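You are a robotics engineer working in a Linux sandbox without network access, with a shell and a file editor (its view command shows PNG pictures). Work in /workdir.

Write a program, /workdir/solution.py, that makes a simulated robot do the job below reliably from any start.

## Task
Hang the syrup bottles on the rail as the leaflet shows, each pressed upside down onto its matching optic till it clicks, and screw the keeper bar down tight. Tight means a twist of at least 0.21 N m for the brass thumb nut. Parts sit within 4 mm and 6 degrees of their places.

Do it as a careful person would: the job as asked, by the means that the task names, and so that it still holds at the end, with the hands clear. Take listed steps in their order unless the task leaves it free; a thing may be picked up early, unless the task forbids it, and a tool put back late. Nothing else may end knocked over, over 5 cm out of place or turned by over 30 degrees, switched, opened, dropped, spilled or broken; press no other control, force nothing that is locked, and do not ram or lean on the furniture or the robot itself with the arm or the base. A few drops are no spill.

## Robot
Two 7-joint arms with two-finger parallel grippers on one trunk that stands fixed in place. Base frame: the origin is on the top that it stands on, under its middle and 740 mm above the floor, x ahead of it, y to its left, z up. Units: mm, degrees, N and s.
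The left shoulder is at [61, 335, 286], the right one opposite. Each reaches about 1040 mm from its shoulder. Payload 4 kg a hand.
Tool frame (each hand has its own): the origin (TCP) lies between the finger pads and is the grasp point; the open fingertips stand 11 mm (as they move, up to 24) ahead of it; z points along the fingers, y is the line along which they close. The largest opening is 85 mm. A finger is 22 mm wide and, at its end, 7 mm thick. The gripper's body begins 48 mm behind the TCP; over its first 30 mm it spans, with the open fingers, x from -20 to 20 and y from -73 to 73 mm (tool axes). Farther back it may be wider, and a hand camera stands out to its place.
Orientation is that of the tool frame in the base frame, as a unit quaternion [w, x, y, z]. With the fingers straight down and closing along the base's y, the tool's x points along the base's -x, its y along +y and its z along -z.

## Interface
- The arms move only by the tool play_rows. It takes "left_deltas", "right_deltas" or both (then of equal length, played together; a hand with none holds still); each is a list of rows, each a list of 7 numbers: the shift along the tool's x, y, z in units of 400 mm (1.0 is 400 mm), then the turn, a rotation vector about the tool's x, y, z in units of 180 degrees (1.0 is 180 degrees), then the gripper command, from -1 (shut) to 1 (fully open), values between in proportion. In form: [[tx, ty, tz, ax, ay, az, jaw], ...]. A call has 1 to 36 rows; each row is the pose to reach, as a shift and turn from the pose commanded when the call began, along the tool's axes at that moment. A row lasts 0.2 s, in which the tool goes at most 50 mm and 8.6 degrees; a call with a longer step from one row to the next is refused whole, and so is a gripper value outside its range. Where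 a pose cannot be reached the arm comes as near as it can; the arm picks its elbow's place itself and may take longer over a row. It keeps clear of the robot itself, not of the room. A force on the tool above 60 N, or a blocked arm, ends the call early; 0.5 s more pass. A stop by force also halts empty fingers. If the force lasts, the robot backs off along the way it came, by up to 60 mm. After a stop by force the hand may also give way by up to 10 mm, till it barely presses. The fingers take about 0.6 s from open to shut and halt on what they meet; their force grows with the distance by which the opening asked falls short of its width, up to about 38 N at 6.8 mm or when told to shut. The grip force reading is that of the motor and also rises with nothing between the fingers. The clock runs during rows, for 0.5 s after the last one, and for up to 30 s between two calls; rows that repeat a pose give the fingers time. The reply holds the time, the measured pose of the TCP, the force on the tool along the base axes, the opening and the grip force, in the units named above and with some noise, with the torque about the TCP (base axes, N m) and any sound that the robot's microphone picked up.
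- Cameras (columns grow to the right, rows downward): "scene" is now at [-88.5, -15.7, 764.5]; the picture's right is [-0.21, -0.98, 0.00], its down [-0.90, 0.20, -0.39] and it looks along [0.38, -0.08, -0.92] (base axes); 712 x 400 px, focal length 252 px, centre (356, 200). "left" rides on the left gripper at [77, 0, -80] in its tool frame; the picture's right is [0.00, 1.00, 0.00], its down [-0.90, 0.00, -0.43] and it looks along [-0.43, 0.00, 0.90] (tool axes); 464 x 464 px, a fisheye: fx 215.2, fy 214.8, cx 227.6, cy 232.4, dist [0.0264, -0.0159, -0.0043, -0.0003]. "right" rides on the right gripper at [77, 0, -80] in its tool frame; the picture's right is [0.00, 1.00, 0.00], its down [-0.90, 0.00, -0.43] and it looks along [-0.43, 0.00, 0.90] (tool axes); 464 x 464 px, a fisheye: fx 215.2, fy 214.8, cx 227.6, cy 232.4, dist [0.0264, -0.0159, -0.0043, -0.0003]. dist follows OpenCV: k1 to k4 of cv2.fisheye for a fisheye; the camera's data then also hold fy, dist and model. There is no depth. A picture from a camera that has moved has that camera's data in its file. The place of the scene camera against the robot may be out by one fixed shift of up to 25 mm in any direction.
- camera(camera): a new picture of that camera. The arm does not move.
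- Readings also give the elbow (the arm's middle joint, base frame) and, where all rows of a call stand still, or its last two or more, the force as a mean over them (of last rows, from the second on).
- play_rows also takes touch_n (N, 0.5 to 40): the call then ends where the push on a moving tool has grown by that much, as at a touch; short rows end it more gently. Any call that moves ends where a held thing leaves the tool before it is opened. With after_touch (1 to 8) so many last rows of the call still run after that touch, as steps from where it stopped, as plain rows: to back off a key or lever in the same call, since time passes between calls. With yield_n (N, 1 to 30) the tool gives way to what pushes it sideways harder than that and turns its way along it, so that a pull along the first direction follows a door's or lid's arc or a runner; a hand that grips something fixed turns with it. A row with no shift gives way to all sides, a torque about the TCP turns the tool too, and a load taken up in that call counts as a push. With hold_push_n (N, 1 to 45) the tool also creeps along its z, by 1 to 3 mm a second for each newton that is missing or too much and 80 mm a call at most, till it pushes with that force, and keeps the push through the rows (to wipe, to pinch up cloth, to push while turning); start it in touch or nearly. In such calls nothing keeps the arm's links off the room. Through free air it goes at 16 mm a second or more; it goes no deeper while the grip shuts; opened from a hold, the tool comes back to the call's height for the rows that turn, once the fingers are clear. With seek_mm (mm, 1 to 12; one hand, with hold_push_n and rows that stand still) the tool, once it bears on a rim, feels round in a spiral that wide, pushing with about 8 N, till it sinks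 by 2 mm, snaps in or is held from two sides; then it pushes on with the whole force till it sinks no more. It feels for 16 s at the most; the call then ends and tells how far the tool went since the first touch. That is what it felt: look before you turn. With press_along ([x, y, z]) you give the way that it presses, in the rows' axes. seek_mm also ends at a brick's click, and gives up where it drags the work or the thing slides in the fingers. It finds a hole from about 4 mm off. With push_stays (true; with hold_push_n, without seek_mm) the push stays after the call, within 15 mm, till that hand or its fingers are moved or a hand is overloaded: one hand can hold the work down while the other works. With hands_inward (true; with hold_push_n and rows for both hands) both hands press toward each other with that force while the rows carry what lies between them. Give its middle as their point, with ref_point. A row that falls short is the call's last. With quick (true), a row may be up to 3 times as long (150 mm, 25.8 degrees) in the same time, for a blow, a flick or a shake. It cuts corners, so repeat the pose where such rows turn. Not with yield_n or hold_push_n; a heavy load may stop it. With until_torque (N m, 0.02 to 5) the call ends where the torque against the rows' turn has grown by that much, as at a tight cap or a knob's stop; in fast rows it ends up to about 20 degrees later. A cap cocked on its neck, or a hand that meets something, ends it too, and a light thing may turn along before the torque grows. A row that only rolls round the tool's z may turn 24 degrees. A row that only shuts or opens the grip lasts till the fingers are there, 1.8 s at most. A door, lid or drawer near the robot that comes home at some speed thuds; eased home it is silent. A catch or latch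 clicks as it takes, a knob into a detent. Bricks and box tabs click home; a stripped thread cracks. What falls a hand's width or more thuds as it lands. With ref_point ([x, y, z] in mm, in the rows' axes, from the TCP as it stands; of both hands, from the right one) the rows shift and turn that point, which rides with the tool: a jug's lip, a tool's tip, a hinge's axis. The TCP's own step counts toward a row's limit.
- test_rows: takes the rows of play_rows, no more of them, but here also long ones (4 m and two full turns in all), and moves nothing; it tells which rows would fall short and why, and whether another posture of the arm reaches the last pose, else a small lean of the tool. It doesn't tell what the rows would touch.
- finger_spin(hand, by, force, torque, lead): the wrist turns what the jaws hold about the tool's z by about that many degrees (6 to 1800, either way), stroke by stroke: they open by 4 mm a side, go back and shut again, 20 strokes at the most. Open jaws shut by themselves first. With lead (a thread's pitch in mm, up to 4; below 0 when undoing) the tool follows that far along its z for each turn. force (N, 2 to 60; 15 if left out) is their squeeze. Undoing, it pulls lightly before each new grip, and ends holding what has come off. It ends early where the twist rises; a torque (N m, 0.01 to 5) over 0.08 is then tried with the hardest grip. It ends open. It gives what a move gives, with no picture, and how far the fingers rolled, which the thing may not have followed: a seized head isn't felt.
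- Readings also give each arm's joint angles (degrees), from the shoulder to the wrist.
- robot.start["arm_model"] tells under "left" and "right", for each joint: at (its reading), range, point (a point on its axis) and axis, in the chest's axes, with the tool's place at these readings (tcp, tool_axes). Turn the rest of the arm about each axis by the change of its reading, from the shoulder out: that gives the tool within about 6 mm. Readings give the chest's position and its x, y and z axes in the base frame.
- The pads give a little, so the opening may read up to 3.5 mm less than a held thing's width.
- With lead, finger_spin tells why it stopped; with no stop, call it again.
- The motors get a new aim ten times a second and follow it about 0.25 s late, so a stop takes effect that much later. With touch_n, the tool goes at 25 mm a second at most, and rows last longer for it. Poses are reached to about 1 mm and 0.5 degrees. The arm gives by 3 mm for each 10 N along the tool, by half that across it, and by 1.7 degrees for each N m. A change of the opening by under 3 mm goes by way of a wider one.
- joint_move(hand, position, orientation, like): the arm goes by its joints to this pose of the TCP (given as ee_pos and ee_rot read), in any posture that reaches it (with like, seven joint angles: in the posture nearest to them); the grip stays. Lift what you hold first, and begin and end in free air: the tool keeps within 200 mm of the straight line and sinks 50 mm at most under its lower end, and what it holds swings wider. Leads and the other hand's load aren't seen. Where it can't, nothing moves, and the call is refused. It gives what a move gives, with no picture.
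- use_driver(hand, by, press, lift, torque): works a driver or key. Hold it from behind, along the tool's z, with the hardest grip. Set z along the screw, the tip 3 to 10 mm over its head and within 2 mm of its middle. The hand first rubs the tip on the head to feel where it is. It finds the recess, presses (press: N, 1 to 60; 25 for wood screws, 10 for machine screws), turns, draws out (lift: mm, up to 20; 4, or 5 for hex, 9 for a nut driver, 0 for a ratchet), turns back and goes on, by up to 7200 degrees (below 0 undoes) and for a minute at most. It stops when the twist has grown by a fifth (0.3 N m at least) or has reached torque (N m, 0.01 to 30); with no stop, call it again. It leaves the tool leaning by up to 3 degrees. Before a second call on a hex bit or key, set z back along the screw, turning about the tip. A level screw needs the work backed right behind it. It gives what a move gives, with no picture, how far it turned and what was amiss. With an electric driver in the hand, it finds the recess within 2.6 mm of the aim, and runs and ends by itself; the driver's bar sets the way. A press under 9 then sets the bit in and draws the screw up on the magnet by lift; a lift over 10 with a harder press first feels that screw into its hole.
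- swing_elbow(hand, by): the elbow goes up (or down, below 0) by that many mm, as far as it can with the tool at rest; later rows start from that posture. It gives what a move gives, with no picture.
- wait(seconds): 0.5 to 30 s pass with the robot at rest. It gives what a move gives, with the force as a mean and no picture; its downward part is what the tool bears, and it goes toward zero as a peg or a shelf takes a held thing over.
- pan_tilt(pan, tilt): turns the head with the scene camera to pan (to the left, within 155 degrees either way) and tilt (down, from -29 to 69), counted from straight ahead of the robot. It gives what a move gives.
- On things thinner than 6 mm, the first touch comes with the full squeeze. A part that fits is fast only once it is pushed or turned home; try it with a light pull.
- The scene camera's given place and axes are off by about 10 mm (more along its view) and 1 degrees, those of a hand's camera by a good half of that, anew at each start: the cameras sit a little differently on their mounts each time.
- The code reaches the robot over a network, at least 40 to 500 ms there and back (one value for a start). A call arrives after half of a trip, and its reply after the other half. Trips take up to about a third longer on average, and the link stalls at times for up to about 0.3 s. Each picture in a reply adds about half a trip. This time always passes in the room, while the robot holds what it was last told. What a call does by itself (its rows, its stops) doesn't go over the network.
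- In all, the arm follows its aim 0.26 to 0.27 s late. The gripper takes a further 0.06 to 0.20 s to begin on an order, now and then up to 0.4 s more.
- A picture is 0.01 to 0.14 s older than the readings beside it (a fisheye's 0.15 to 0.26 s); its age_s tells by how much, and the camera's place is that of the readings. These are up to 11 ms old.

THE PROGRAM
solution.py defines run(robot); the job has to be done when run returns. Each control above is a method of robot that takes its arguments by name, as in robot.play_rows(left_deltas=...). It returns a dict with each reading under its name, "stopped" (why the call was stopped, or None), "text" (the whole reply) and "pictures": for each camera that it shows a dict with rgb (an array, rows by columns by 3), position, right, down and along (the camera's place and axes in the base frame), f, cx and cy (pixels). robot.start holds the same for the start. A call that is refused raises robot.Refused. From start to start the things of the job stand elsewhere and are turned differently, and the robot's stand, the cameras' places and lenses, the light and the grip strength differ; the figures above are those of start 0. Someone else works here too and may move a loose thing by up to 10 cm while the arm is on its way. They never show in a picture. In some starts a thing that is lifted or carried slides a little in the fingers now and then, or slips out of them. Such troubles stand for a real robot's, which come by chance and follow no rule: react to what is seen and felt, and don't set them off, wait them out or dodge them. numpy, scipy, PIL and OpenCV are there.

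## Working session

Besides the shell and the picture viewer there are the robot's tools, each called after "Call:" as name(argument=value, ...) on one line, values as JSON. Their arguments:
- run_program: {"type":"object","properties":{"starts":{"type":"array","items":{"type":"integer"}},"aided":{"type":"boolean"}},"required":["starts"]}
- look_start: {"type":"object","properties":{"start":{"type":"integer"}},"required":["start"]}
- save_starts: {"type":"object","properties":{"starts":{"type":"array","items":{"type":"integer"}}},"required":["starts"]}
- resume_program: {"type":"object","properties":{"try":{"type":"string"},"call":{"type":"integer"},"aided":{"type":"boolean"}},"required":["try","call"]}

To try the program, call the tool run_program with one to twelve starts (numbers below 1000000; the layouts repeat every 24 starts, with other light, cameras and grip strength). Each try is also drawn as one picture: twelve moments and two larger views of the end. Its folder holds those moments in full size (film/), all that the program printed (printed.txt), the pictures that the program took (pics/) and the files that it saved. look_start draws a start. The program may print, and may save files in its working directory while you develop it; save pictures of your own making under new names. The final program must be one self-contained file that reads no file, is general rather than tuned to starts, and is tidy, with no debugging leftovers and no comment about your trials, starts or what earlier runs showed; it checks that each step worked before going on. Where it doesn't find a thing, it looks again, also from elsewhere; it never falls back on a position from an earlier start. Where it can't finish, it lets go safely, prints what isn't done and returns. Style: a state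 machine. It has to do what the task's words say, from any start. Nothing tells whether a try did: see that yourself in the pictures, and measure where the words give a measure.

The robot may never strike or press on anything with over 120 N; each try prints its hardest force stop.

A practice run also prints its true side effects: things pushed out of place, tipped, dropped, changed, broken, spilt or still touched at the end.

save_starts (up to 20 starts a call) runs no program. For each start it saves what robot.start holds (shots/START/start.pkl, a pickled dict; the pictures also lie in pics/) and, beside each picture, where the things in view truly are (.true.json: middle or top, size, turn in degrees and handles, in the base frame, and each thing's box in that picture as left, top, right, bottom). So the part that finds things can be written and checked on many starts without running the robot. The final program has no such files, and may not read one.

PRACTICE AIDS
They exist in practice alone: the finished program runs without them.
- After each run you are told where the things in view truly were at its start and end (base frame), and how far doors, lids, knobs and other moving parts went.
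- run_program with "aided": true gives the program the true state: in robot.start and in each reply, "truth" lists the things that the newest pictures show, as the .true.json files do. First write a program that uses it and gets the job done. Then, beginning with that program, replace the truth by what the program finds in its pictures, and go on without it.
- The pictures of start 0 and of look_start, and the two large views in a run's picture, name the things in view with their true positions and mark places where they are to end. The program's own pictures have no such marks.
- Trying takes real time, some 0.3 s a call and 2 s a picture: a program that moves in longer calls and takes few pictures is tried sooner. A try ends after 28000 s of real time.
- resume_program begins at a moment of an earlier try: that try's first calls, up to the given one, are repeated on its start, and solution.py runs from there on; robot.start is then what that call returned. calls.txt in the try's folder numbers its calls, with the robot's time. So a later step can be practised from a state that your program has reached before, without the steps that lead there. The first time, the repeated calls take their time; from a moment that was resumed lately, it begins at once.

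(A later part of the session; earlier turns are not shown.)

```bash
cd /workdir; cat src/e_arm* src/f_plan* src/g_grasp*
```

```text
FULL_OPENING = 85.0


def fingertip(opening):
    """How far the fingertips stand ahead of the TCP at this opening."""
    return float(np.sqrt(57.15 ** 2 - (opening / 2 - 5.5) ** 2) - 33.0)


def gripper(hand, opening):
    """The gripper, as far as it stands in its camera's way."""
    h, t, s = opening / 2, fingertip(opening), Shape()
    for side in (1, -1):
        s.box((-11, 11), (side * h, side * (h + 6.9)), (t - 38, t - 2.5), edges="")
        s.box((-10, 10), (side * (h + 6.9), side * (h + 16)), (t - 50, t - 9), edges="")
        s.box((-19, 19), (side * (h - 6), side * (h + 30)), (t - 80, t - 39), edges="")
        s.box((-20, 20), (side * 8, side * (h + 30)), (-90, t - 59), edges="")
    s.box((-38, 38), (-45, 45), (-160, -68), edges="")
    return Thing("gripper", s, np.eye(4), hand=hand)


def pads(hand):
    """The edges of the open finger pads that the hand's camera sees."""
    s, tip, root = Shape(1.5), 7.5, -26.9
    for inner, rubber, outer in np.outer((1, -1), (42.9, 44.4, 49.5)):
        for x, y in ((-11, inner), (11, rubber), (11, outer)):
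            s.line((x, y, tip - 4), (x, y, root + 4))
        for z in (tip, root):
            s.line((11, rubber, z), (11, outer, z))
        s.line((-8, inner, root + 0.2), (8, inner, root))
    s.corners = s.points
    return Thing("pads", s, np.eye(4), hand=hand)


def tool_balls(opening):
    """Balls (x, y, z, radius) that hold the hand, with a margin that grows away from the fingertips."""
    h, t = opening / 2, fingertip(opening)
    finger = [(x, h + 3.5, t - 4.5, 5) for x in (-7, 0, 7)]
    finger += [(x, h + 7.5, t - z, 9.5) for x in (-3.5, 3.5) for z in (16, 31)]
    finger += [(x, h + 15, t - 53, 16) for x in (-4, 4)]
    finger += [(0, h / 2 + 41, -60, 19), (0, 60, -82, 18), (0, 46, -102, 20), (0, h / 2 + 9, -62, 20)]
    body = [(0, 0, -98, 42), (0, 0, -130, 45), (0, 0, -165, 50), (0, 0, -205, 50), (0, 0, -250, 50),
            (78, 0, -90, 21), (87, 0, -112, 22), (52, 0, -112, 17), (-40, 0, -92, 27), (-40, 0, -122, 27),
            (52, 22, -180, 34), (52, -22, -180, 34)]
    return np.array(finger + [(x, -y, z, r) for x, y, z, r in finger] + body, float)


class Arm:
    """One arm's joints: where they put the tool and the links, and which readings reach a pose."""

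    UPPER, FORE, HAND = 420.8, 314.4, 309.5
    LINK_RADII = np.array([58] * 2 + [56] * 5 + [58] * 2 + [54] * 3 + [50] * 3, float)

    def __init__(self, hand, start):
        model, chest = start["arm_model"][hand], np.array(start["chest position"])
        self.at, self.limits = np.array(model["at"]), np.array(model["range"], float)
        self.points, self.axes = np.array(model["point"]) + chest, unit(model["axis"])
        self.tcp = np.array(model["tcp"]) + chest
        self.tool_axes = Rotation.from_matrix(np.array(model["tool_axes"]).T).as_matrix()
        self.side = 1 if hand == "left" else -1
        self.signs = np.array([-self.side, 1, self.side, 1, self.side, 1, self.side])
        self.shoulder = np.array([*self.points[0, :2], self.points[1, 2]])

    def forward(self, q):
        """Tool poses, and each joint's point and axis, for rows of joint angles."""
        q = np.atleast_2d(q)
        r, t = np.broadcast_to(np.eye(3), (len(q), 3, 3)), np.zeros((len(q), 3))
        points, axes = np.empty((2, len(q), 7, 3))
        for i in range(7):
            points[:, i], axes[:, i] = r @ self.points[i] + t, r @ self.axes[i]
            r = r @ turn(self.axes[i], q[:, i] - self.at[i])
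            t = points[:, i] - r @ self.points[i]
        return pose(r @ self.tcp + t, r @ self.tool_axes), points, axes

    def links(self, q):
        """Tool poses and the centres of the link balls: shoulder, upper arm, elbow, forearm, wrist."""
        tool, p, a = self.forward(q)
        shoulder, elbow, wrist = p[:, 1], p[:, 3], p[:, 5]
        centres = [shoulder + 14 * a[:, 1], shoulder - 14 * a[:, 1]]
        centres += [shoulder + (elbow - shoulder) * s / 6 for s in range(1, 6)]
        centres += [elbow + 14 * a[:, 3], elbow - 14 * a[:, 3]]
        centres += [elbow + (wrist - elbow) * s / 5 for s in range(1, 5)]
        centres += [wrist + 14 * a[:, 5], wrist - 14 * a[:, 5]]
        return tool, np.stack(centres, 1)

    def balls(self, q, opening):
        """Balls (x, y, z, radius) that hold the whole arm in one posture."""
        (tool,), (links,) = self.links(q)
        own = tool_balls(opening)
        return np.vstack([np.column_stack([links, self.LINK_RADII]), np.column_stack([apply(tool, own[:, :3]), own[:, 3]])])

    def follow(self, goal, q, rounds=8):
        """The postures nearest to q that reach the goal poses, and which of them did."""
        q = np.array(np.atleast_2d(q), float)
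        for left in range(rounds, -1, -1):
            tool, points, axes = self.forward(q)
            spin = Rotation.from_matrix(goal[..., :3, :3] @ tool[:, :3, :3].transpose(0, 2, 1)).as_rotvec()
            miss = np.hstack([(goal[..., :3, 3] - tool[:, :3, 3]) / 300, spin])
            worst = np.abs(miss).max(1)
            if not left or worst.max() < 3e-4:
                return q, worst < 2e-3
            j = np.concatenate([np.cross(axes, tool[:, None, :3, 3] - points) / 300, axes], 2)
            step = (j @ np.linalg.solve(j.transpose(0, 2, 1) @ j + 3e-4 * np.eye(6), miss[..., None]))[..., 0]
            q += np.degrees(step * np.minimum(1, 0.4 / (np.abs(step).max(1, keepdims=True) + 1e-9)))

    def room(self, q):
        """Degrees to the nearest joint limit."""
        return np.minimum(q - self.limits[:, 0], self.limits[:, 1] - q).min(-1)

    def postures(self, goals, swings=np.arange(-100, 101, 20)):
        """Postures for each goal pose over the elbow's swing, with the index of the goal that each one reaches."""
        index = np.repeat(np.arange(len(goals)), len(swings))
        swing = np.radians(np.tile(swings, len(goals)))[:, None]
        wrist = (goals[:, :3, 3] - self.HAND * goals[:, :3, 2] - self.shoulder)[index]
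        span, along = norm(wrist)[:, None], unit(wrist)
        cosine = np.clip((self.UPPER ** 2 + span ** 2 - self.FORE ** 2) / (2 * self.UPPER * span), -1, 0.999)
        up = unit(EZ - along * along[:, 2:])
        upper = cosine * along + np.sqrt(1 - cosine ** 2) * (np.cos(swing) * up + np.sin(swing) * np.cross(along, up))

        def aim(v):
            return np.degrees([np.arctan2(v[:, 1], v[:, 0]), np.arccos(np.clip(v[:, 2], -1, 1))])

        a1, a2 = aim(upper)
        frame = turn(EZ, a1) @ turn(EY, a2)
        a3, a4 = aim(np.einsum("nji,nj->ni", frame, unit(wrist - self.UPPER * upper)))
        rest = (frame @ turn(EZ, a3) @ turn(EY, a4)).transpose(0, 2, 1) @ goals[index, :3, :3]
        a = np.column_stack([a1, a2, a3, a4, *aim(rest[:, :, 2]), np.degrees(np.arctan2(-rest[:, 2, 1], rest[:, 2, 0]))])
        a = np.vstack([a, a * [1, -1, 1, 1, 1, 1, 1] + [180, 0, 180, 0, 0, 0, 0]])
        a = np.vstack([a, a * [1, 1, 1, 1, 1, -1, 1] + [0, 0, 0, 0, 180, 0, 180]])
        q, index = wrap(a * self.signs), np.tile(index, 4)
        keep = (self.room(q) > 0) & (np.tile(span[:, 0], 4) < self.UPPER + self.FORE)
        q, index = q[keep], index[keep]
        if not len(q):
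            return q, index
        q, reached = self.follow(goals[index], q, rounds=5)
        return q[reached], index[reached]
def robot_body():
    """The robot's own fixed parts: the mast between the arms, and the arms' columns."""
    foot = make_solid(((-135, 64), (-33, 33), (0, 128)), ((-215, -45), (-90, 90), (690, 840)),
                      lathes=[([(53, 0), (53, 58)], (-8, 0))])
    pole = make_solid(((-38, 38), (-23, 23), (0, 660)))
    column = make_solid(lathes=[([(48, 0), (48, 205)], (0, 0))])
    return [Thing("robot", foot, np.eye(4)), Thing("robot", pole, pose((0, 0, 100), turn(EY, -14.5))),
            Thing("robot", column, upright(61, 335)), Thing("robot", column, upright(61, -335))]


class Space:
    """The free space for one arm, with its fingers and its load as they are or will be."""

    def __init__(self, arm, obstacles, other_balls, wall, opening, load=None):
        self.arm, self.obstacles, self.other, self.wall = arm, obstacles, other_balls, wall
        self.hand_balls = tool_balls(opening)
        if load is not None:
            kind, in_hand = load
            balls = np.array(LOAD_BALLS[kind], float)
            self.hand_balls = np.vstack([self.hand_balls, np.column_stack([apply(in_hand, balls[:, :3]), balls[:, 3]])])

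    def _gaps(self, centres, radii, cap):
        flat, r = centres.reshape(-1, 3), np.tile(radii, len(centres))
        gap = np.minimum(flat[:, 2], flat[:, 0] - self.wall) - r
        for thing in self.obstacles:
            hull = apply(thing.at, thing.shape.corners)
            reach = (r + cap)[:, None]
            near = np.flatnonzero(((flat > hull.min(0) - reach) & (flat < hull.max(0) + reach)).all(1))
            if len(near):
                gap[near] = np.minimum(gap[near], thing.shape.distance(apply(inverse(thing.at), flat[near])) - r[near])
        squares = (flat ** 2).sum(1)[:, None] - 2 * flat @ self.other[:, :3].T + (self.other[:, :3] ** 2).sum(1)
        gap = np.minimum(gap, (np.sqrt(np.maximum(squares, 0)) - self.other[:, 3]).min(1) - r)
        return np.minimum(gap.reshape(centres.shape[:2]).min(1), cap)

    def _column_gaps(self, centres, radii):
        offset = centres - self.arm.shoulder
        offset[..., 2] = np.maximum(offset[..., 2], 0)
        return (norm(offset) - radii - 48).min(1)

    def hand_gap(self, tools, cap=40.0):
        """The least gap of the hand and its load, for each tool pose."""
        centres, radii = apply(tools, self.hand_balls[:, :3]), self.hand_balls[:, 3]
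        return np.minimum(self._gaps(centres, radii, cap), self._column_gaps(centres, radii))

    def gap(self, q, cap=40.0):
        """The least gap of the whole arm, for each posture."""
        tools, links = self.arm.links(q)
        radii = self.arm.LINK_RADII
        gap = np.minimum(self.hand_gap(tools, cap), self._gaps(links[:, 2:], radii[2:], cap))
        gap = np.minimum(gap, self._column_gaps(links[:, 10:], radii[10:] - 8))
        own = apply(inverse(tools), links[:, :8])
        apart = norm(own[:, :, None] - self.hand_balls[:, :3]) - self.hand_balls[:, 3] - (radii[:8, None] - 8)
        return np.minimum(gap, apart.min((1, 2)))

    def passable(self, a, b, need):
        """Whether the straight way in joint space keeps the gap; need holds it for both ends and between."""
        n = int(np.sum(np.abs(b - a) * [10, 12, 8, 8, 4, 5, 2]) / 45) + 2
        share = np.linspace(0, 1, n)
        for part in (share[2::4], share):
            q = a + (b - a) * part[:, None]
            if len(q) and (self.gap(q) < need(q)).any():
                return False
        return True

    def route(self, start, goal, rng, margin=22.0, tries=500):
        """Joint waypoints from start to goal, or None."""
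        ends = np.array([start, goal])
        at_ends = np.minimum(self.gap(ends) - 2, margin)

        def need(q):
            away = np.abs(q[:, None] - ends).max(2)
            return np.minimum((at_ends + 0.6 * np.maximum(away - 8, 0)).min(1), margin)

        if self.passable(start, goal, need):
            return [start, goal]
        low = np.maximum(ends.min(0) - 45, self.arm.limits[:, 0] + 6)
        high = np.minimum(ends.max(0) + 45, self.arm.limits[:, 1] - 6)
        trees = [([start], [-1]), ([goal], [-1])]

        def grow(tree, toward, stride):
            nodes, parents = tree
            i = int(norm((np.array(nodes) - toward) * [1, 1, 1, 1, 0.5, 0.6, 0.3]).argmin())
            step = toward - nodes[i]
            new = nodes[i] + step * min(1, stride / (np.abs(step).max() + 1e-9))
            if not self.passable(nodes[i], new, need):
                return None
            nodes.append(new)
            parents.append(i)
            return new

        def branch(tree):
            nodes, parents = tree
            i = len(nodes) - 1
            while i >= 0:
                yield nodes[i]
                i = parents[i]

        for attempt in range(tries):
            new = grow(trees[attempt % 2], rng.uniform(low, high), rng.uniform(15, 60))
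            if new is not None and grow(trees[1 - attempt % 2], new, 360) is not None:
                return self._shorten(list(branch(trees[0]))[::-1] + list(branch(trees[1]))[1:], need)
        return None

    def _shorten(self, path, need):
        for _ in range(2):
            path = [p for a, b in zip(path, path[1:]) for p in (a, (a + b) / 2)] + path[-1:]
            out, i = [path[0]], 0
            while i < len(path) - 1:
                i = next(j for j in range(len(path) - 1, i, -1) if j == i + 1 or self.passable(path[i], path[j], need))
                out.append(path[i])
            path = out[::-1]
        return path


def rate_strokes(space, stations):
    """Rate straight strokes of the tool through the stations, each an array with one pose for each candidate.

    The work is done at the first station, and the stroke is entered at the second. Returns three arrays,
    over the postures that can do it: the candidate, the merit, and the posture at the entry.
    """
    arm, alive = space.arm, np.arange(len(stations[0]))
    for tools in stations:
        alive = alive[space.hand_gap(tools[alive], cap=1.0) > 0] if len(alive) else alive
    first, index = arm.postures(stations[0][alive]) if len(alive) else (np.zeros((0, 7)), alive)
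    index, merit, entry = alive[index], np.full(len(first), 100.0), first
    for number, tools in enumerate(stations):
        if not len(index):
            return index, merit, entry
        q, reached = arm.follow(tools[index], first, rounds=6)
        ease = np.min([arm.room(q) - 3, np.abs(q[:, 5]) - 10, q[:, 3] - 16], axis=0)
        keep = np.flatnonzero(reached & (ease > 0) & (np.abs(q - first).max(1) < 50))
        gap = space.gap(q[keep], cap=12.0) if len(keep) else np.zeros(0)
        keep, gap = keep[gap > 0], gap[gap > 0]
        entry = q if number == 1 else entry
        first, entry, index = first[keep], entry[keep], index[keep]
        merit = np.min([merit[keep], 2 * np.minimum(ease[keep], 15), 18 + gap], axis=0)
    if len(index):
        elbow = arm.forward(first)[1][:, 3, 2]
        merit = merit - np.maximum(0, 560 - elbow) / 15 - np.maximum(0, np.abs(first[:, 2]) - 100) / 10
    return index, merit, entry
def grip(centre, heading, lean, ahead):
    """A tool pose in a part's frame.

    The camera's side faces heading; lean tips the wrist toward that side (below zero) or away from it;
    the point centre lies so far ahead of the TCP.
    """
    r = turn(EZ, heading) @ turn(EY, -lean) @ np.diag([1.0, -1, -1])
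    return pose(np.array(centre, float) - ahead * r[:, 2], r)


class Grasp:
    """One way to hold a part: its width between the fingers, and tool poses that hold it so, each with a cost."""

    def __init__(self, width, spare, grips, seats=True):
        self.width, self.opening, self.seats = width, width + spare, seats
        self.grips, self.costs = (np.array(column, float) for column in zip(*grips))


def sine(degrees):
    return float(np.sin(np.radians(degrees)))


def steps(half, step):
    return range(-half, half + 1, step)


GRASPS = {
    "bracket": [
        Grasp(36.3, 18, [(grip((0, 0, 30), h, lean, 10), abs(lean) / 6) for h in (90, -90) for lean in steps(60, 10)]),
        Grasp(33.6, 18, [(grip((11 * sine(90 - lean), 0, 15 + 10 * abs(sine(lean))), h, sign * lean, fingertip(33.6)),
                          4 + abs(lean) / 6 + sign) for h, sign in ((180, 1), (0, -1)) for lean in steps(70, 10)])],
    "optic": [
        Grasp(41.4, 18, [(grip((0, 0, 58), h + turned, lean, 5), abs(lean) / 8 + abs(turned) / 6 + extra)
                         for h, extra in ((180, 0), (0, 2)) for turned in steps(45, 15) for lean in steps(60, 15)])],
    "bottle": [
        Grasp(48.8, 24, [(grip((0, 0, z), 180 + turned, lean, 3), (90 - lean) / 5 + abs(turned) / 8 + (z - 66) / 6)
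                         for z in (66, 84) for turned in steps(50, 10) for lean in (88, 82, 76)]),
        Grasp(26.2, 22, [(grip((0, 0, 139), h, lean, 10), abs(lean) / 5)
                         for h in range(0, 360, 30) for lean in steps(60, 20)], seats=False)],
    "sleeve": [
        Grasp(21.4, 22, [(grip((0, 0, 32), h, lean, 10), abs(lean) / 5)
                         for h in range(0, 360, 30) for lean in steps(45, 15)])],
    "nut": [
        Grasp(31.5, 20, [(grip((0, 0, 3), h, 0, fingertip(31.5)), 0) for h in range(0, 360, 15)]),
        Grasp(31.5, 20, [(grip((0, 0, 3 + 11 * abs(sine(lean))), h, lean, fingertip(31.5)), abs(lean) / 5)
                         for h in range(0, 360, 30) for lean in (-35, -20, 20, 35)], seats=False)],
    "bar": [
        Grasp(30.0, 22, [(grip((0, y, 1 + 11 * abs(sine(lean))), h, lean, fingertip(30)), 6 * (y == 0) + abs(lean) / 2)
                         for h in (90, -90) for y in (0, 44 * sine(h)) for lean in (-15, 0, 15)])],
}
# A finer choice of grips, for a small part that stands in a corner.
CRAMPED = {kind: Grasp(width, 16, [(grip((0, 0, low + 11 * abs(sine(lean))), h, lean, fingertip(width)) @ pose(aside * EX),
                                    abs(lean) / 5 + abs(aside) / 2) for h in range(0, 360, 15) for lean in steps(60, 10)
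                                   for aside in (-4, 0, 4)], seats=False)
           for kind, width, low in (("nut", 31.5, 3), ("sleeve", 21.4, 22))}
# For a fallen part: its width between the fingers, the heights along its axis at which it is held,
# the height of what is under the fingers once it stands, and the leans toward its top.
HOLDS = {"bracket": (None, (21,), 0, range(30, 61, 5)), "optic": (17.0, (94,), COLLAR_TOP, range(10, 81, 10)),
         "bottle": (48.8, (66, 84, 48), 0, (2, 8, 14)), "sleeve": (21.4, (27, 20), 0, range(30, 61, 5)),
         "nut": (31.2, (10,), 0, range(30, 61, 5))}
# The turns about its upright axis that leave a part as it was, and how far it sinks onto its seat.
SYMMETRIES = {"sleeve": range(0, 360, 30), "nut": range(0, 360, 15), "bar": (0, 180)}
OVERLAP = {"bracket": SLOT_TOP, "optic": HOOK_UNDERSIDE - TONGUE_END, "bottle": CORK_TOP - COLLAR_TOP,
           "sleeve": STUD_TOP - POST_TOP, "bar": STUD_TOP - POST_TOP - SLEEVE_HEIGHT,
           "nut": STUD_TOP - POST_TOP - SLEEVE_HEIGHT - BAR_THICKNESS}
BACK, LIFT, HOVER = 60.0, 45.0, 22.0


def is_fallen(part):
    return part.kind != "bar" and part.at[2, 2] < 0.9


def is_tipped(part):
    return part.kind == "bar" and abs(part.at[2, 0]) > 0.24


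def levelled(bar):
    """A bar's pose with its roll taken out."""
    along, across = bar.at[:3, 1], unit(np.cross(bar.at[:3, 1], EZ))
    return pose(bar.middle, np.column_stack([across, along, np.cross(across, along)])) @ pose(-bar.shape.middle)


def astride(bar):
    """The open hand astride the middle of a bar that leans on its rest."""
    frame = inverse(bar.at) @ levelled(bar)
    return Grasp(30.0, 22, [(frame @ grip((0, 0, 1 + 11 * abs(sine(lean))), h, lean, fingertip(30)), abs(lean) / 2)
                            for h in (90, -90) for lean in steps(30, 15)], seats=False)


def righting(part):
    """Grips on a fallen part from which a quarter turn about the fingers' line brings its top toward the top."""
    width, heights, under, leans = HOLDS[part.kind]
    x, y, z = part.at[:3, :3].T
    overturned, grips = z[2] < -0.7, []
    across = y if overturned else unit(np.cross(EZ, z))
    if part.kind == "bracket":
        across, width = max([(x, 36.3), (-x, 36.3), (y, 33.6), (-y, 33.6)], key=lambda face: face[0] @ across)
    for way, height, lean in itertools.product([across, -across][:1 + overturned], heights, leans):
        ahead = unit(np.cross(way, EZ))
        frame = pose(apply(part.at, height * EZ), np.column_stack([ahead, way, np.cross(ahead, way)]))
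        now, then = frame[2, 3] - part.shape.lowest(part.at), width / 2 if overturned else height - under
        depth = min((now - 1.5 - 11 * sine(lean)) / sine(90 - lean), (then - 1.5 - 11 * sine(90 - lean)) / sine(lean), 16)
        cost = abs(lean - np.mean(leans)) / 5 + abs(height - heights[0]) / 6
        grips += [(inverse(part.at) @ frame @ grip((0, 0, 0), h, sign * lean, fingertip(width) - depth), cost)
                  for h, sign in ((0, -1), (180, 1))]
    return Grasp(width, 20, grips, seats=False)


def grasps_of(part):
    return [astride(part)] if is_tipped(part) else [righting(part)] if is_fallen(part) else GRASPS[part.kind]


def seat(kind, y, hung=False):
    """Where a part is put, in the stand's frame, or where it hangs once it is let go."""
    bracket_z = RAIL_TOP - SLOT_TOP
    optic_z = bracket_z + BRACKET_TOP - HOOK_UNDERSIDE
    bar_z = POST_TOP + SLEEVE_HEIGHT
    sagging = pose(SAG_CENTRE, turn(EY, SAG)) @ pose(np.negative(SAG_CENTRE))
    return {"bracket": upright(RAIL_X - SLOT_X, y, bracket_z),
            "optic": (sagging if hung else np.eye(4)) @ upright(OPTIC_X, y, optic_z),
            "bottle": sagging @ pose((OPTIC_X, y, optic_z + COLLAR_TOP + BOTTLE_HEIGHT), turn(EX, 180)),
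            "sleeve": upright(POST_X, y, POST_TOP),
            "bar": upright(POST_X, 0, bar_z),
            "nut": upright(POST_X, y, bar_z + BAR_THICKNESS)}[kind]
```

```bash
cd /workdir; cat src/h_fit* src/i_find* src/k_scene*
```

```text
STILL = np.zeros((1, 3))
# How far a pose may be off, along and about the axes of the thing's pivot.
ON_TABLE = (10, 10, 0.05, 0.02, 0.02, 10)
FALLEN = (10, 10, 1, 1.5, 1.5, 10)
BAR_ON_TABLE = (5, 5, 2, 1, 8, 3)
IN_PLACE = (2, 2, 0.7, 0.3, 0.3, 0.5)
IN_FINGERS = (0.4, 0.02, 0.4, 0.01, 0.3, 0.01)
SLID = (1.5, 0.02, 1.5, 0.01, 1.5, 0.01)
AT_HAND = (0.15, 0.15, 0.15, 0.05, 0.05, 0.05)
AS_SEEN = (0.4, 0.4, 0.4, 0.01, 0.3, 0.01)


def lattice(*spans):
    """Shifts on a grid; each span is (half width, step)."""
    axes = [np.arange(-int(half / step), int(half / step) + 1) * step for half, step in spans]
    return np.stack(np.meshgrid(*axes, *[[0.0]] * (3 - len(spans))), -1).reshape(-1, 3)


def stretch(way, half, step):
    """Shifts along one line."""
    return lattice((half, step))[:, :1] * unit(way)


def without(things, *left_out):
    return [thing for thing in things if all(thing is not other for other in left_out)]


def search(thing, views, others, seeds, moves, blur=1.2):
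    """The best pose among the seeds and their moves, and how well the views bear it out, from 0 to 1."""
    slack = norm(moves).max() + max(norm(apply(seed, thing.shape.middle) - apply(seeds[0], thing.shape.middle)) for seed in seeds)
    blockers = [view.blockers(thing.moved(seeds[0]), without(others, thing), slack) for view in views]
    merits = []
    for seed in seeds:
        sums, counts = map(sum, zip(*[view.support(thing.moved(seed), near, moves, blur) for view, near in zip(views, blockers)]))
        edges, patches = sums / (counts + [[4], [1]])
        merits.append(0.6 * edges + 0.4 * patches if thing.shape.patches else edges)
    i, j = np.unravel_index(np.argmax(merits), (len(seeds), len(moves)))
    return shifted(seeds[i], moves[j]), float(merits[i][j])


def merit(thing, views, others):
    return search(thing, views, others, [thing.at], STILL, 0.7)[1]


def sharpness(point, view, others):
    """The pixels to the millimetre with which a view shows this point, less for what hides it."""
    points = point + lattice((12, 12), (12, 12))
    blockers = view.blockers(Thing("point", SHAPES["nut"], pose(point)), others)
    return (view.in_sight(points, blockers).mean() + 0.01) * view.scale(point)


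def nearest_views(point, views, others, count=4):
    """The views that show this point best."""
    return sorted(views, key=lambda view: -sharpness(point, view, others))[:count]


def edge_terms(view, thing, others, reach):
    """Edge misses in pixels, their weights, and how a twist of the thing or of the camera changes them."""
    points, pixels, normals = view.edges(thing, view.blockers(thing, others))
    if not len(points):
        return np.zeros(0), np.zeros(0), np.zeros((0, 6)), np.zeros((0, 6))
    miss, weight = view.match(pixels, normals, reach)
    p = apply(inverse(view.eye), points)
    slope = np.column_stack([np.sum((view.lens(p + 0.01 * e) - pixels) * normals, 1) / 0.01 for e in np.eye(3)])
    pivot = view.tool if thing.hand else thing.pivot
    own = slope @ view.eye[:3, :3].T @ pivot[:3, :3]
    return (miss, weight / (1 + (miss / (0.25 * reach)) ** 2),
            np.hstack([own, np.radians(np.cross(apply(inverse(pivot), points), own))]),
            -np.hstack([slope, np.radians(np.cross(p, slope))]))


def fit(free, views, others, reaches=(3, 3, 2, 2, 1.5, 1.5), cameras=()):
    """Draw the things onto the pictures' edges, each within its freedom, and the named cameras' mounts with them."""
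    things = list(free)
    spread = np.concatenate([*free.values(), *[(5, 5, 8, 0.7, 0.7, 0.7)] * len(cameras)])
    gone = np.concatenate([np.zeros(6 * len(things)), *[untwist(camera.mount) for camera in cameras]])
    for reach in reaches:
        h, g = np.diag(spread ** -2.0), -gone / spread ** 2
        for (i, thing), view in itertools.product(enumerate(things), views):
            if thing.hand in (None, view.hand):
                miss, weight, by_thing, by_camera = edge_terms(view, thing, [*without(others, *things), *things], reach)
                j = np.zeros((len(miss), len(spread) // 6, 6))
                j[:, i] = by_thing
                if view.camera in cameras:
                    j[:, len(things) + cameras.index(view.camera)] = by_camera
                j = j.reshape(len(miss), len(spread))
                h, g = h + j.T @ (j * weight[:, None]), g + j.T @ (weight * miss)
        change = np.linalg.solve(h, g)
        gone += change
        for item, step in zip([*things, *cameras], change.reshape(-1, 6)):
            if isinstance(item, Camera):
                item.mount = item.mount @ twist(step)
            else:
                item.at = item.pivot @ twist(step) @ inverse(item.pivot) @ item.at
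SURE, LIKELY, PRESENT, FAINT = 0.6, 0.53, 0.45, 0.33
BY_MERIT = operator.itemgetter(1)
CELL = 4.0
GROUND = np.stack(np.meshgrid(np.arange(-200, 600, CELL), np.arange(-900, 600, CELL), [0.0], indexing="ij"), -1)[:, :, 0]


def rough_calibration(view):
    """Learn a camera's place from the finger pads in its picture, and the table's hue in it."""
    edges = pads(view.hand)
    at, _ = search(edges, [view], [], [np.eye(4)], lattice((16, 2), (16, 2), (24, 2.5)), blur=2.0)
    at, _ = search(edges, [view], [], [at], lattice((3, 0.75), (3, 0.75), (4.5, 1.5)))
    view.camera.mount = pose(-at[:3, 3] @ MOUNT[:3, :3])
    fit({edges: [0.01] * 6}, [view], [], cameras=[view.camera])
    points = view.tool[:3, 3] * [0, 1, 0] + 280 * EX + lattice((100, 10), (200, 10))
    red, blue = view.hues
    view.camera.table_hue = float(np.median(sample(blue - red, view.project(points[view.in_sight(points, [view.screen])]))))


def chart(views, tone, z, known=()):
    """How far the views agree that each place of the ground grid has this tone at this height, but for known things."""
    points = (GROUND + z * EZ).reshape(-1, 3)
    total, weight = np.zeros(len(points)), np.full(len(points), 0.05)
    for view in views:
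        pixels = view.project(points)
        w = np.minimum(view.scale(points), 0.6) * sample(view.clear(known), pixels)
        total, weight = total + w * view.tone(tone, pixels), weight + w
    return np.float32(total / weight).reshape(GROUND.shape[:2])


def spread(image, x, y=None):
    return cv2.GaussianBlur(image, (0, 0), (y or x) / CELL, sigmaY=x / CELL)


def peaks(image, count, apart):
    top = (image == ndimage.maximum_filter(image, int(2 * apart / CELL) + 1)) & (image > 0.1 * image.max())
    return GROUND[top][np.argsort(-image[top])[:count]]


def best_of(thing, views, others, trials, freedom=ON_TABLE, blur=1.5):
    """Search each trial (seeds, moves), fit the most promising ones, and return the best thing with its merit."""
    found = sorted((search(thing, views, others, *trial, blur) for trial in trials), key=BY_MERIT, reverse=True)
    best = (None, -1.0)
    for at, rough in found[:3]:
        if rough > found[0][1] - 0.05:
            candidate = thing.moved(at)
            candidate.views = list(views)
            fit({candidate: freedom}, views, others)
            best = max(best, (candidate, merit(candidate, views, others)), key=BY_MERIT)
    return best


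def find_stand(views, others):
    """The stand, by its three labels in a row."""
    labels = [spread(chart(views, colour, PLATE_TOP), 9, 14) for colour in COLOURS]
    cells = int(PITCH / CELL)
    rows = np.max([np.roll(a, cells, 1) * b * np.roll(c, -cells, 1) for a, b, c in itertools.permutations(labels)], axis=0)
    trials = [([upright(*label, yaw) @ upright(-47, 0) for yaw in range(-10, 11, 2)], lattice((9, 3), (15, 3)))
              for label in peaks(rows, 2, 60)]
    return best_of(Thing("stand", SHAPES["stand"], np.eye(4)), views, others, trials, blur=2.0)


def read_labels(stand, views):
    """Where each colour belongs along the rail."""
    def strength(colour, y):
        points = apply(stand.at, (47, y, PLATE_TOP) + lattice((6, 2), (28, 2)))
        return sum(view.tone(colour, view.project(points)) @ view.in_sight(points, [view.screen], stand) for view in views)

    strengths = {(colour, y): strength(colour, y) for colour in COLOURS for y in (-PITCH, 0, PITCH)}
    return dict(max((list(zip(COLOURS, ys)) for ys in itertools.permutations((-PITCH, 0, PITCH))),
                    key=lambda order: sum(strengths[place] for place in order)))


def find_leaflet(views, others):
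    """The leaflet's board, by the red and the green bottle in its view from above."""
    red, green = (spread(chart(views, colour, 36), 16) for colour in ("red", "green"))
    pairs = np.roll(red, 11, 1) * np.roll(green, -11, 1) * (clearance(others, GROUND + 30 * EZ) > 30)
    lean = pose((17, -101, 6.8), turn(EY, -30))
    trials = [([upright(*panel, yaw) @ lean for yaw in range(-24, 41, 4)], lattice((24, 6), (24, 6)))
              for panel in peaks(pairs, 3, 50)]
    return best_of(Thing("leaflet", SHAPES["leaflet"], np.eye(4)), views, others, trials, blur=2.0)


def clearance(things, points):
    flat = points.reshape(-1, 3)
    return np.min([t.shape.distance(apply(inverse(t.at), flat)) for t in things], axis=0).reshape(points.shape[:-1])


def on_table(stand, points, margin=0.0):
    x, y, _ = np.moveaxis(apply(inverse(stand.at), points), -1, 0)
    return (x > TABLE_BACK + margin) & (x < TABLE_FRONT - margin) & (np.abs(y) < TABLE_SIDE - margin)


def floor_at(point, others):
    """The height of what lies under a point: the table, or the stand's plate."""
    x, y, _ = apply(inverse(next(t for t in others if t.kind == "stand").at), point)
    return PLATE_TOP * (abs(x) < PLATE_X and abs(y) < PLATE_Y)


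def sightings(image, radius, z, others, count):
    """The places of a chart at which a spot of this radius shows, and where other things leave room at this height."""
    image = spread(image, 0.6 * radius) - spread(image, 1.8 * radius)
    lit = image > 0
    image[lit] *= clearance(others, GROUND[lit] + z * EZ) > 9
    return peaks(image, count, max(12, 1.5 * radius))


# For each kind: the tone that gives it away, that tone's height and radius, and the step in which its turn is tried.
STANDING_SIGNS = {"bottle": ("own", 100, 20, 360), "optic": ("own", 77, 19, 20), "bracket": ("grey", 38, 16, 15),
                  "sleeve": ("bore", 45, 5, 360), "nut": ("bore", 18, 5, 360)}
# The same for a fallen part, and the heights along its own axis at which that tone gathers.
FALLEN_SIGNS = {"bottle": ("own", 30, 22, (12, 55, 98)), "optic": ("own", 26, 19, (42, 70)),
                "bracket": ("grey", 30, 16, (21,)), "sleeve": ("grey", 18, 11, (22,)), "nut": ("yellow", 18, 13, (10,))}


def find_standing(part, views, others, allowed):
    """A part that stands on the table, anywhere on the allowed cells of the ground grid."""
    tone, z, radius, step = STANDING_SIGNS[part.kind]
    image, best = chart(views, part.tone(tone), z) * allowed, (None, 0.0)
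    for place in sightings(image, radius, z * (tone != "bore"), others, 8 if tone == "bore" else 4):
        near = nearest_views(place + z * EZ, views, others)
        turns = [upright(*place, yaw) for yaw in range(0, 360, 3 * step)]
        at, _ = search(part, near, others, turns, lattice((15, 3), (15, 3)), 2.0)
        turns = [at @ upright(0, 0, 0, yaw) for yaw in range(0, 360, step)]
        best = max(best, best_of(part, near, others, [(turns, lattice((4, 2), (4, 2)))]), key=BY_MERIT)
        if best[1] > SURE:
            break
    return best


def find_fallen(part, views, others, allowed):
    """A part that lies anyhow on the table or on the stand's plate."""
    tone, z, radius, heights = FALLEN_SIGNS[part.kind]
    image, best = chart(views, part.tone(tone), z, others if tone == "grey" else ()) * allowed, (None, 0.0)
    for place in sightings(image, radius, z, others, 3):
        near, place = nearest_views(place + z * EZ, views, others, 3), place + floor_at(place, others) * EZ
        trials = []
        for lie, height in itertools.product([np.eye(4), *LIES[part.kind]], heights):
            marked = shifted(lie, -apply(lie, height * EZ) * [1, 1, 0])
            seeds = [upright(*place, yaw) @ marked for yaw in range(0, 360, 15)]
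            at, _ = search(part, near[:2], others, seeds, lattice((12, 3), (12, 3)), 2.0)
            trials.append((swung(part.moved(at), steps(8, 4)), lattice((3, 1.5), (3, 1.5))))
        best = max(best, best_of(part, near, others, trials, FALLEN), key=BY_MERIT)
        if best[1] > SURE:
            break
    return best


def swung(part, yaws):
    """A part's poses when it is turned about the upright through its middle."""
    return [part.pivot @ upright(0, 0, 0, yaw) @ inverse(part.pivot) @ part.at for yaw in yaws]


def find_on_seat(part, views, others, seat_pose):
    """A part that has dropped onto its seat, or part of the way."""
    near = nearest_views(apply(seat_pose, part.shape.middle), views, others, 3)
    half = OVERLAP[part.kind] / 2
    return best_of(part, near, others, [([shifted(seat_pose, half * EZ)], stretch(EZ, half, half / 12))], IN_PLACE)


# How the hues of a bottle's glass differ from those of its label.
TINTS = {"green": (-0.23, -0.25), "yellow": (0.14, -0.55), "red": (0.42, -0.03)}


def turn_to_label(bottle, views, others):
    """The bottle's pose, turned about its axis so that its label lies as seen, and how clearly that shows."""
    angles, heights, tint = np.arange(0, 360, 2), np.arange(30, 73, 6), np.array(TINTS[bottle.colour])
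    normals = turn(EZ, angles) @ EX
    points = apply(bottle.at, (24.4 * normals[:, None] + heights[:, None] * EZ).reshape(-1, 3))
    outward = np.repeat(normals @ bottle.at[:3, :3].T, len(heights), 0)
    evidence = np.zeros(len(angles))
    for view in views:
        toward = unit(view.eye[:3, 3] - points)
        facing = np.sum(toward * outward, 1)
        weight = ramp(facing / norm(np.cross(toward, bottle.at[:3, 2])), 0.3, 0.7) * facing * view.scale(points) ** 2
        weight *= view.in_sight(points, view.blockers(bottle, others))
        paper = view.camera.table_hue * np.array([-0.45, 0.5]) - [0.02, 0]
        depth = (sample(np.dstack(view.hues), view.project(points)) - paper) @ tint / (tint @ tint)
        evidence += (weight * np.clip(1 - 2.2 * depth, -1, 1)).reshape(len(angles), -1).mean(1)
    fits = (np.abs(wrap(angles[:, None] - angles)) <= LABEL_ARC) @ evidence
    best = angles[fits.argmax()]
    return bottle.at @ upright(0, 0, 0, best), fits.max() - fits[np.abs(wrap(angles - best)) >= 10].max()


def find_bar(bar, views, others, allowed):
    """The bar, flat or tipped off its rest."""
    blobs, count = ndimage.label((chart(views, "blue", 16) * allowed) > 0.3)
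    if not count:
        return None, 0.0
    points = GROUND[blobs == np.bincount(blobs.ravel())[1:].argmax() + 1]
    along = np.linalg.svd(points - points.mean(0), full_matrices=False)[2][0]
    reach = points @ along
    middle = points.mean(0) + along * ((reach.max() + reach.min()) / 2 - reach.mean())
    level = upright(*middle[:2], 0, wrap(np.degrees(np.arctan2(along[1], along[0])) - 90, 180))
    trials = [([level @ pose(z * EZ, turn(EY, tilt)) @ upright(0, 0, -BAR_THICKNESS / 2)], lattice((6, 2), (12, 3)))
              for z, tilt in ((16, 0), (4, 0), (11, 30), (11, -30))]
    return best_of(bar, nearest_views(middle, views, others, 6), others, trials, BAR_ON_TABLE)


def find(part, views, others, allowed, anyhow=False, seats=()):
    """The best guess at a part, with its merit: standing on the table, or else lying anyhow or on one of these seats."""
    part = part.moved(np.eye(4))
    finders = [find_bar] if part.kind == "bar" else [find_standing] + [find_fallen] * anyhow
    guesses = [finder(part, views, others, allowed) for finder in finders]
    guesses += [find_on_seat(part, views, others, seat_pose) for seat_pose in seats]
    found, merit_found = max(guesses, key=BY_MERIT)
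    if found and part.kind != "bar" and found.at[2, 2] > 0.997 and abs(found.at[2, 3]) < 3:
        found.at = upright(*found.at[:2, 3], 0, yaw_of(found.at))
    if found and part.kind == "bottle":
        found.at, _ = turn_to_label(found, views, others)
    return found, merit_found


def find_rest(bar, views, others):
    """The bar's rest, near the bar."""
    rest = Thing("rest", SHAPES["rest"], np.eye(4))
    near = nearest_views(bar.middle, views, others)
    trials = [([upright(*bar.middle[:2]) @ upright(x, 0)], lattice((3, 3), (120, 4))) for x in steps(72, 9)]
    return best_of(rest, near, others, trials)


def calibrate(views, things, others):
    """Fit both cameras' mounts together with the finger pads and these things on the table."""
    cameras = list({view.camera: None for view in views})
    free = {thing: ON_TABLE for thing in things} | {pads(camera.hand): AT_HAND for camera in cameras}
    fit(free, views, others, (4, 4, 3, 3, 2, 2, 1.5, 1.5), cameras)


def follow_part(part, view, others):
    """A loose part near its last pose, from a close picture together with the earlier ones that still hold."""
    standing, angular = part.at[2, 2] > 0.9999 and abs(part.at[2, 3]) < 0.5, part.kind in ("bracket", "optic")
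    freedom = BAR_ON_TABLE if part.kind == "bar" else ON_TABLE if standing else FALLEN
    seeds = swung(part, (0, -5, 5) if angular or not standing else (0,))
    if part.kind == "bottle" and part.at[2, 2] ** 2 > 0.5:
        freedom, seeds = (*freedom[:5], 0.02), seeds[:1]
    found, merit_found = best_of(part, [view], others, [(seeds, lattice((6, 1.5), (6, 1.5)))], freedom)
    if part.views and norm(found.middle - part.middle) < 6:
        found.at, found.views = between(part.at, found.at, 0.5), [*part.views[:3], view]
        fit({found: freedom}, found.views, others)
    return found, merit_found


def follow_held(part, view, others):
    """A part in the fingers: where it was, unless the picture clearly shows that it has slid or swung."""
    across, upward = np.cross(EY, part.middle - MOUNT[:3, 3]), view.tool[2, :3] * [1, 0, 1]
    swings = [pose(rotation=turn(EY, angle)) @ part.at for angle in steps(12, 4)]
    options = []
    for seeds, moves, freedom, doubt in (([part.at], STILL, IN_FINGERS, 0),
                                         ([part.at], stretch(across, 3, 0.75), IN_FINGERS, 0.04),
                                         ([part.at], stretch(upward, 18, 0.75), IN_FINGERS, 0.06),
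                                         (swings, lattice((12, 1), (0, 1), (12, 1)), SLID, 0.14)):
        found, merit_found = best_of(part, [view], others, [(seeds, moves)], freedom)
        options.append((found, merit_found - doubt))
    return max(options, key=BY_MERIT)


def find_held(part, view, others, gape):
    """A part that may have slid and swung far in the fingers, but still lies between the pads."""
    pad = (0, gape / 2, fingertip(gape) - 19) + lattice((11, 5.5), (0, 1), (18, 6))
    along = part.at[:3, 1 if part.kind == "bar" else 2]
    seeds = [pose(rotation=turn(EY, angle)) @ shifted(part.at, slide * [1, 0, 1])
             for angle in steps(90, 10) for slide in stretch(along, min(1.3 * part.shape.radius, 105), 15)]
    trials = [([seed], lattice((10, 2), (0, 1), (10, 2))) for seed in seeds
              if abs(part.shape.distance(apply(inverse(seed), pad)).min()) < 3.5]
    return best_of(part, [view], others, trials, SLID) if trials else (part, 0.0)


def seated_merit(part, view, others):
    """How well a picture bears out that a part sits in its place."""
    return best_of(part, [view], others, [([part.at], lattice((3, 1.5), (3, 1.5)))], IN_PLACE)[1]
class Slot:
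    """A place on the stand, and the part that sits there."""

    def __init__(self, kind, y, colour=None):
        self.kind, self.y, self.colour, self.part = kind, y, colour, None

    def __str__(self):
        side = "left" if self.y > 0 else "right" if self.y < 0 else "middle"
        return self.kind if self.kind == "bar" else f"{self.colour or side} {self.kind}"


class Scene:
    """What is known of the table: the stand and its slots, the other fixed things, and the parts."""

    def __init__(self):
        self.stand, self.slots = None, []
        self.fixtures, self.parts = robot_body(), []

    def set_stand(self, stand, order):
        """Take in the stand, with its slots in the leaflet's order."""
        self.stand = stand
        self.fixtures.append(stand)
        self.slots = ([Slot("bracket", y) for y in order.values()]
                      + [Slot(kind, y, colour) for kind in ("optic", "bottle") for colour, y in order.items()]
                      + [Slot("sleeve", -POST_Y), Slot("sleeve", POST_Y), Slot("bar", 0.0)]
                      + [Slot("nut", -POST_Y), Slot("nut", POST_Y)])

    @property
    def things(self):
        return self.fixtures + self.parts

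    @property
    def loose(self):
        return without(self.parts, *[slot.part for slot in self.slots])

    @property
    def wall(self):
        return self.stand.at[0, 3] + TABLE_BACK if self.stand else -200.0

    @property
    def next_slots(self):
        """The empty slots of the first step that is not done."""
        empty = [slot for slot in self.slots if slot.part is None]
        return [slot for slot in empty if slot.kind == empty[0].kind]

    def around(self, part=None):
        """The things that no hand holds, but for this part."""
        return [thing for thing in without(self.things, part) if not thing.hand]

    def seat(self, slot, hung=False):
        return self.stand.at @ seat(slot.kind, slot.y, hung)

    def support(self, slot):
        """The thing that bears the slot's part."""
        below = {"optic": "bracket", "bottle": "optic"}.get(slot.kind)
        return next((other.part for other in self.slots if (other.kind, other.y) == (below, slot.y)), self.stand)

    @property
    def free_ground(self):
        """The cells of the ground grid on which a part can stand and be seen."""
        free = on_table(self.stand, GROUND)
        for leaflet in (t for t in self.fixtures if t.kind == "leaflet"):
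            x, y, _ = np.moveaxis(apply(inverse(upright(*leaflet.at[:2, 3], 0, yaw_of(leaflet.at))), GROUND), -1, 0)
            free &= (x > 0) | (np.abs(y) > 215 - 0.4 * x)
        return free
```

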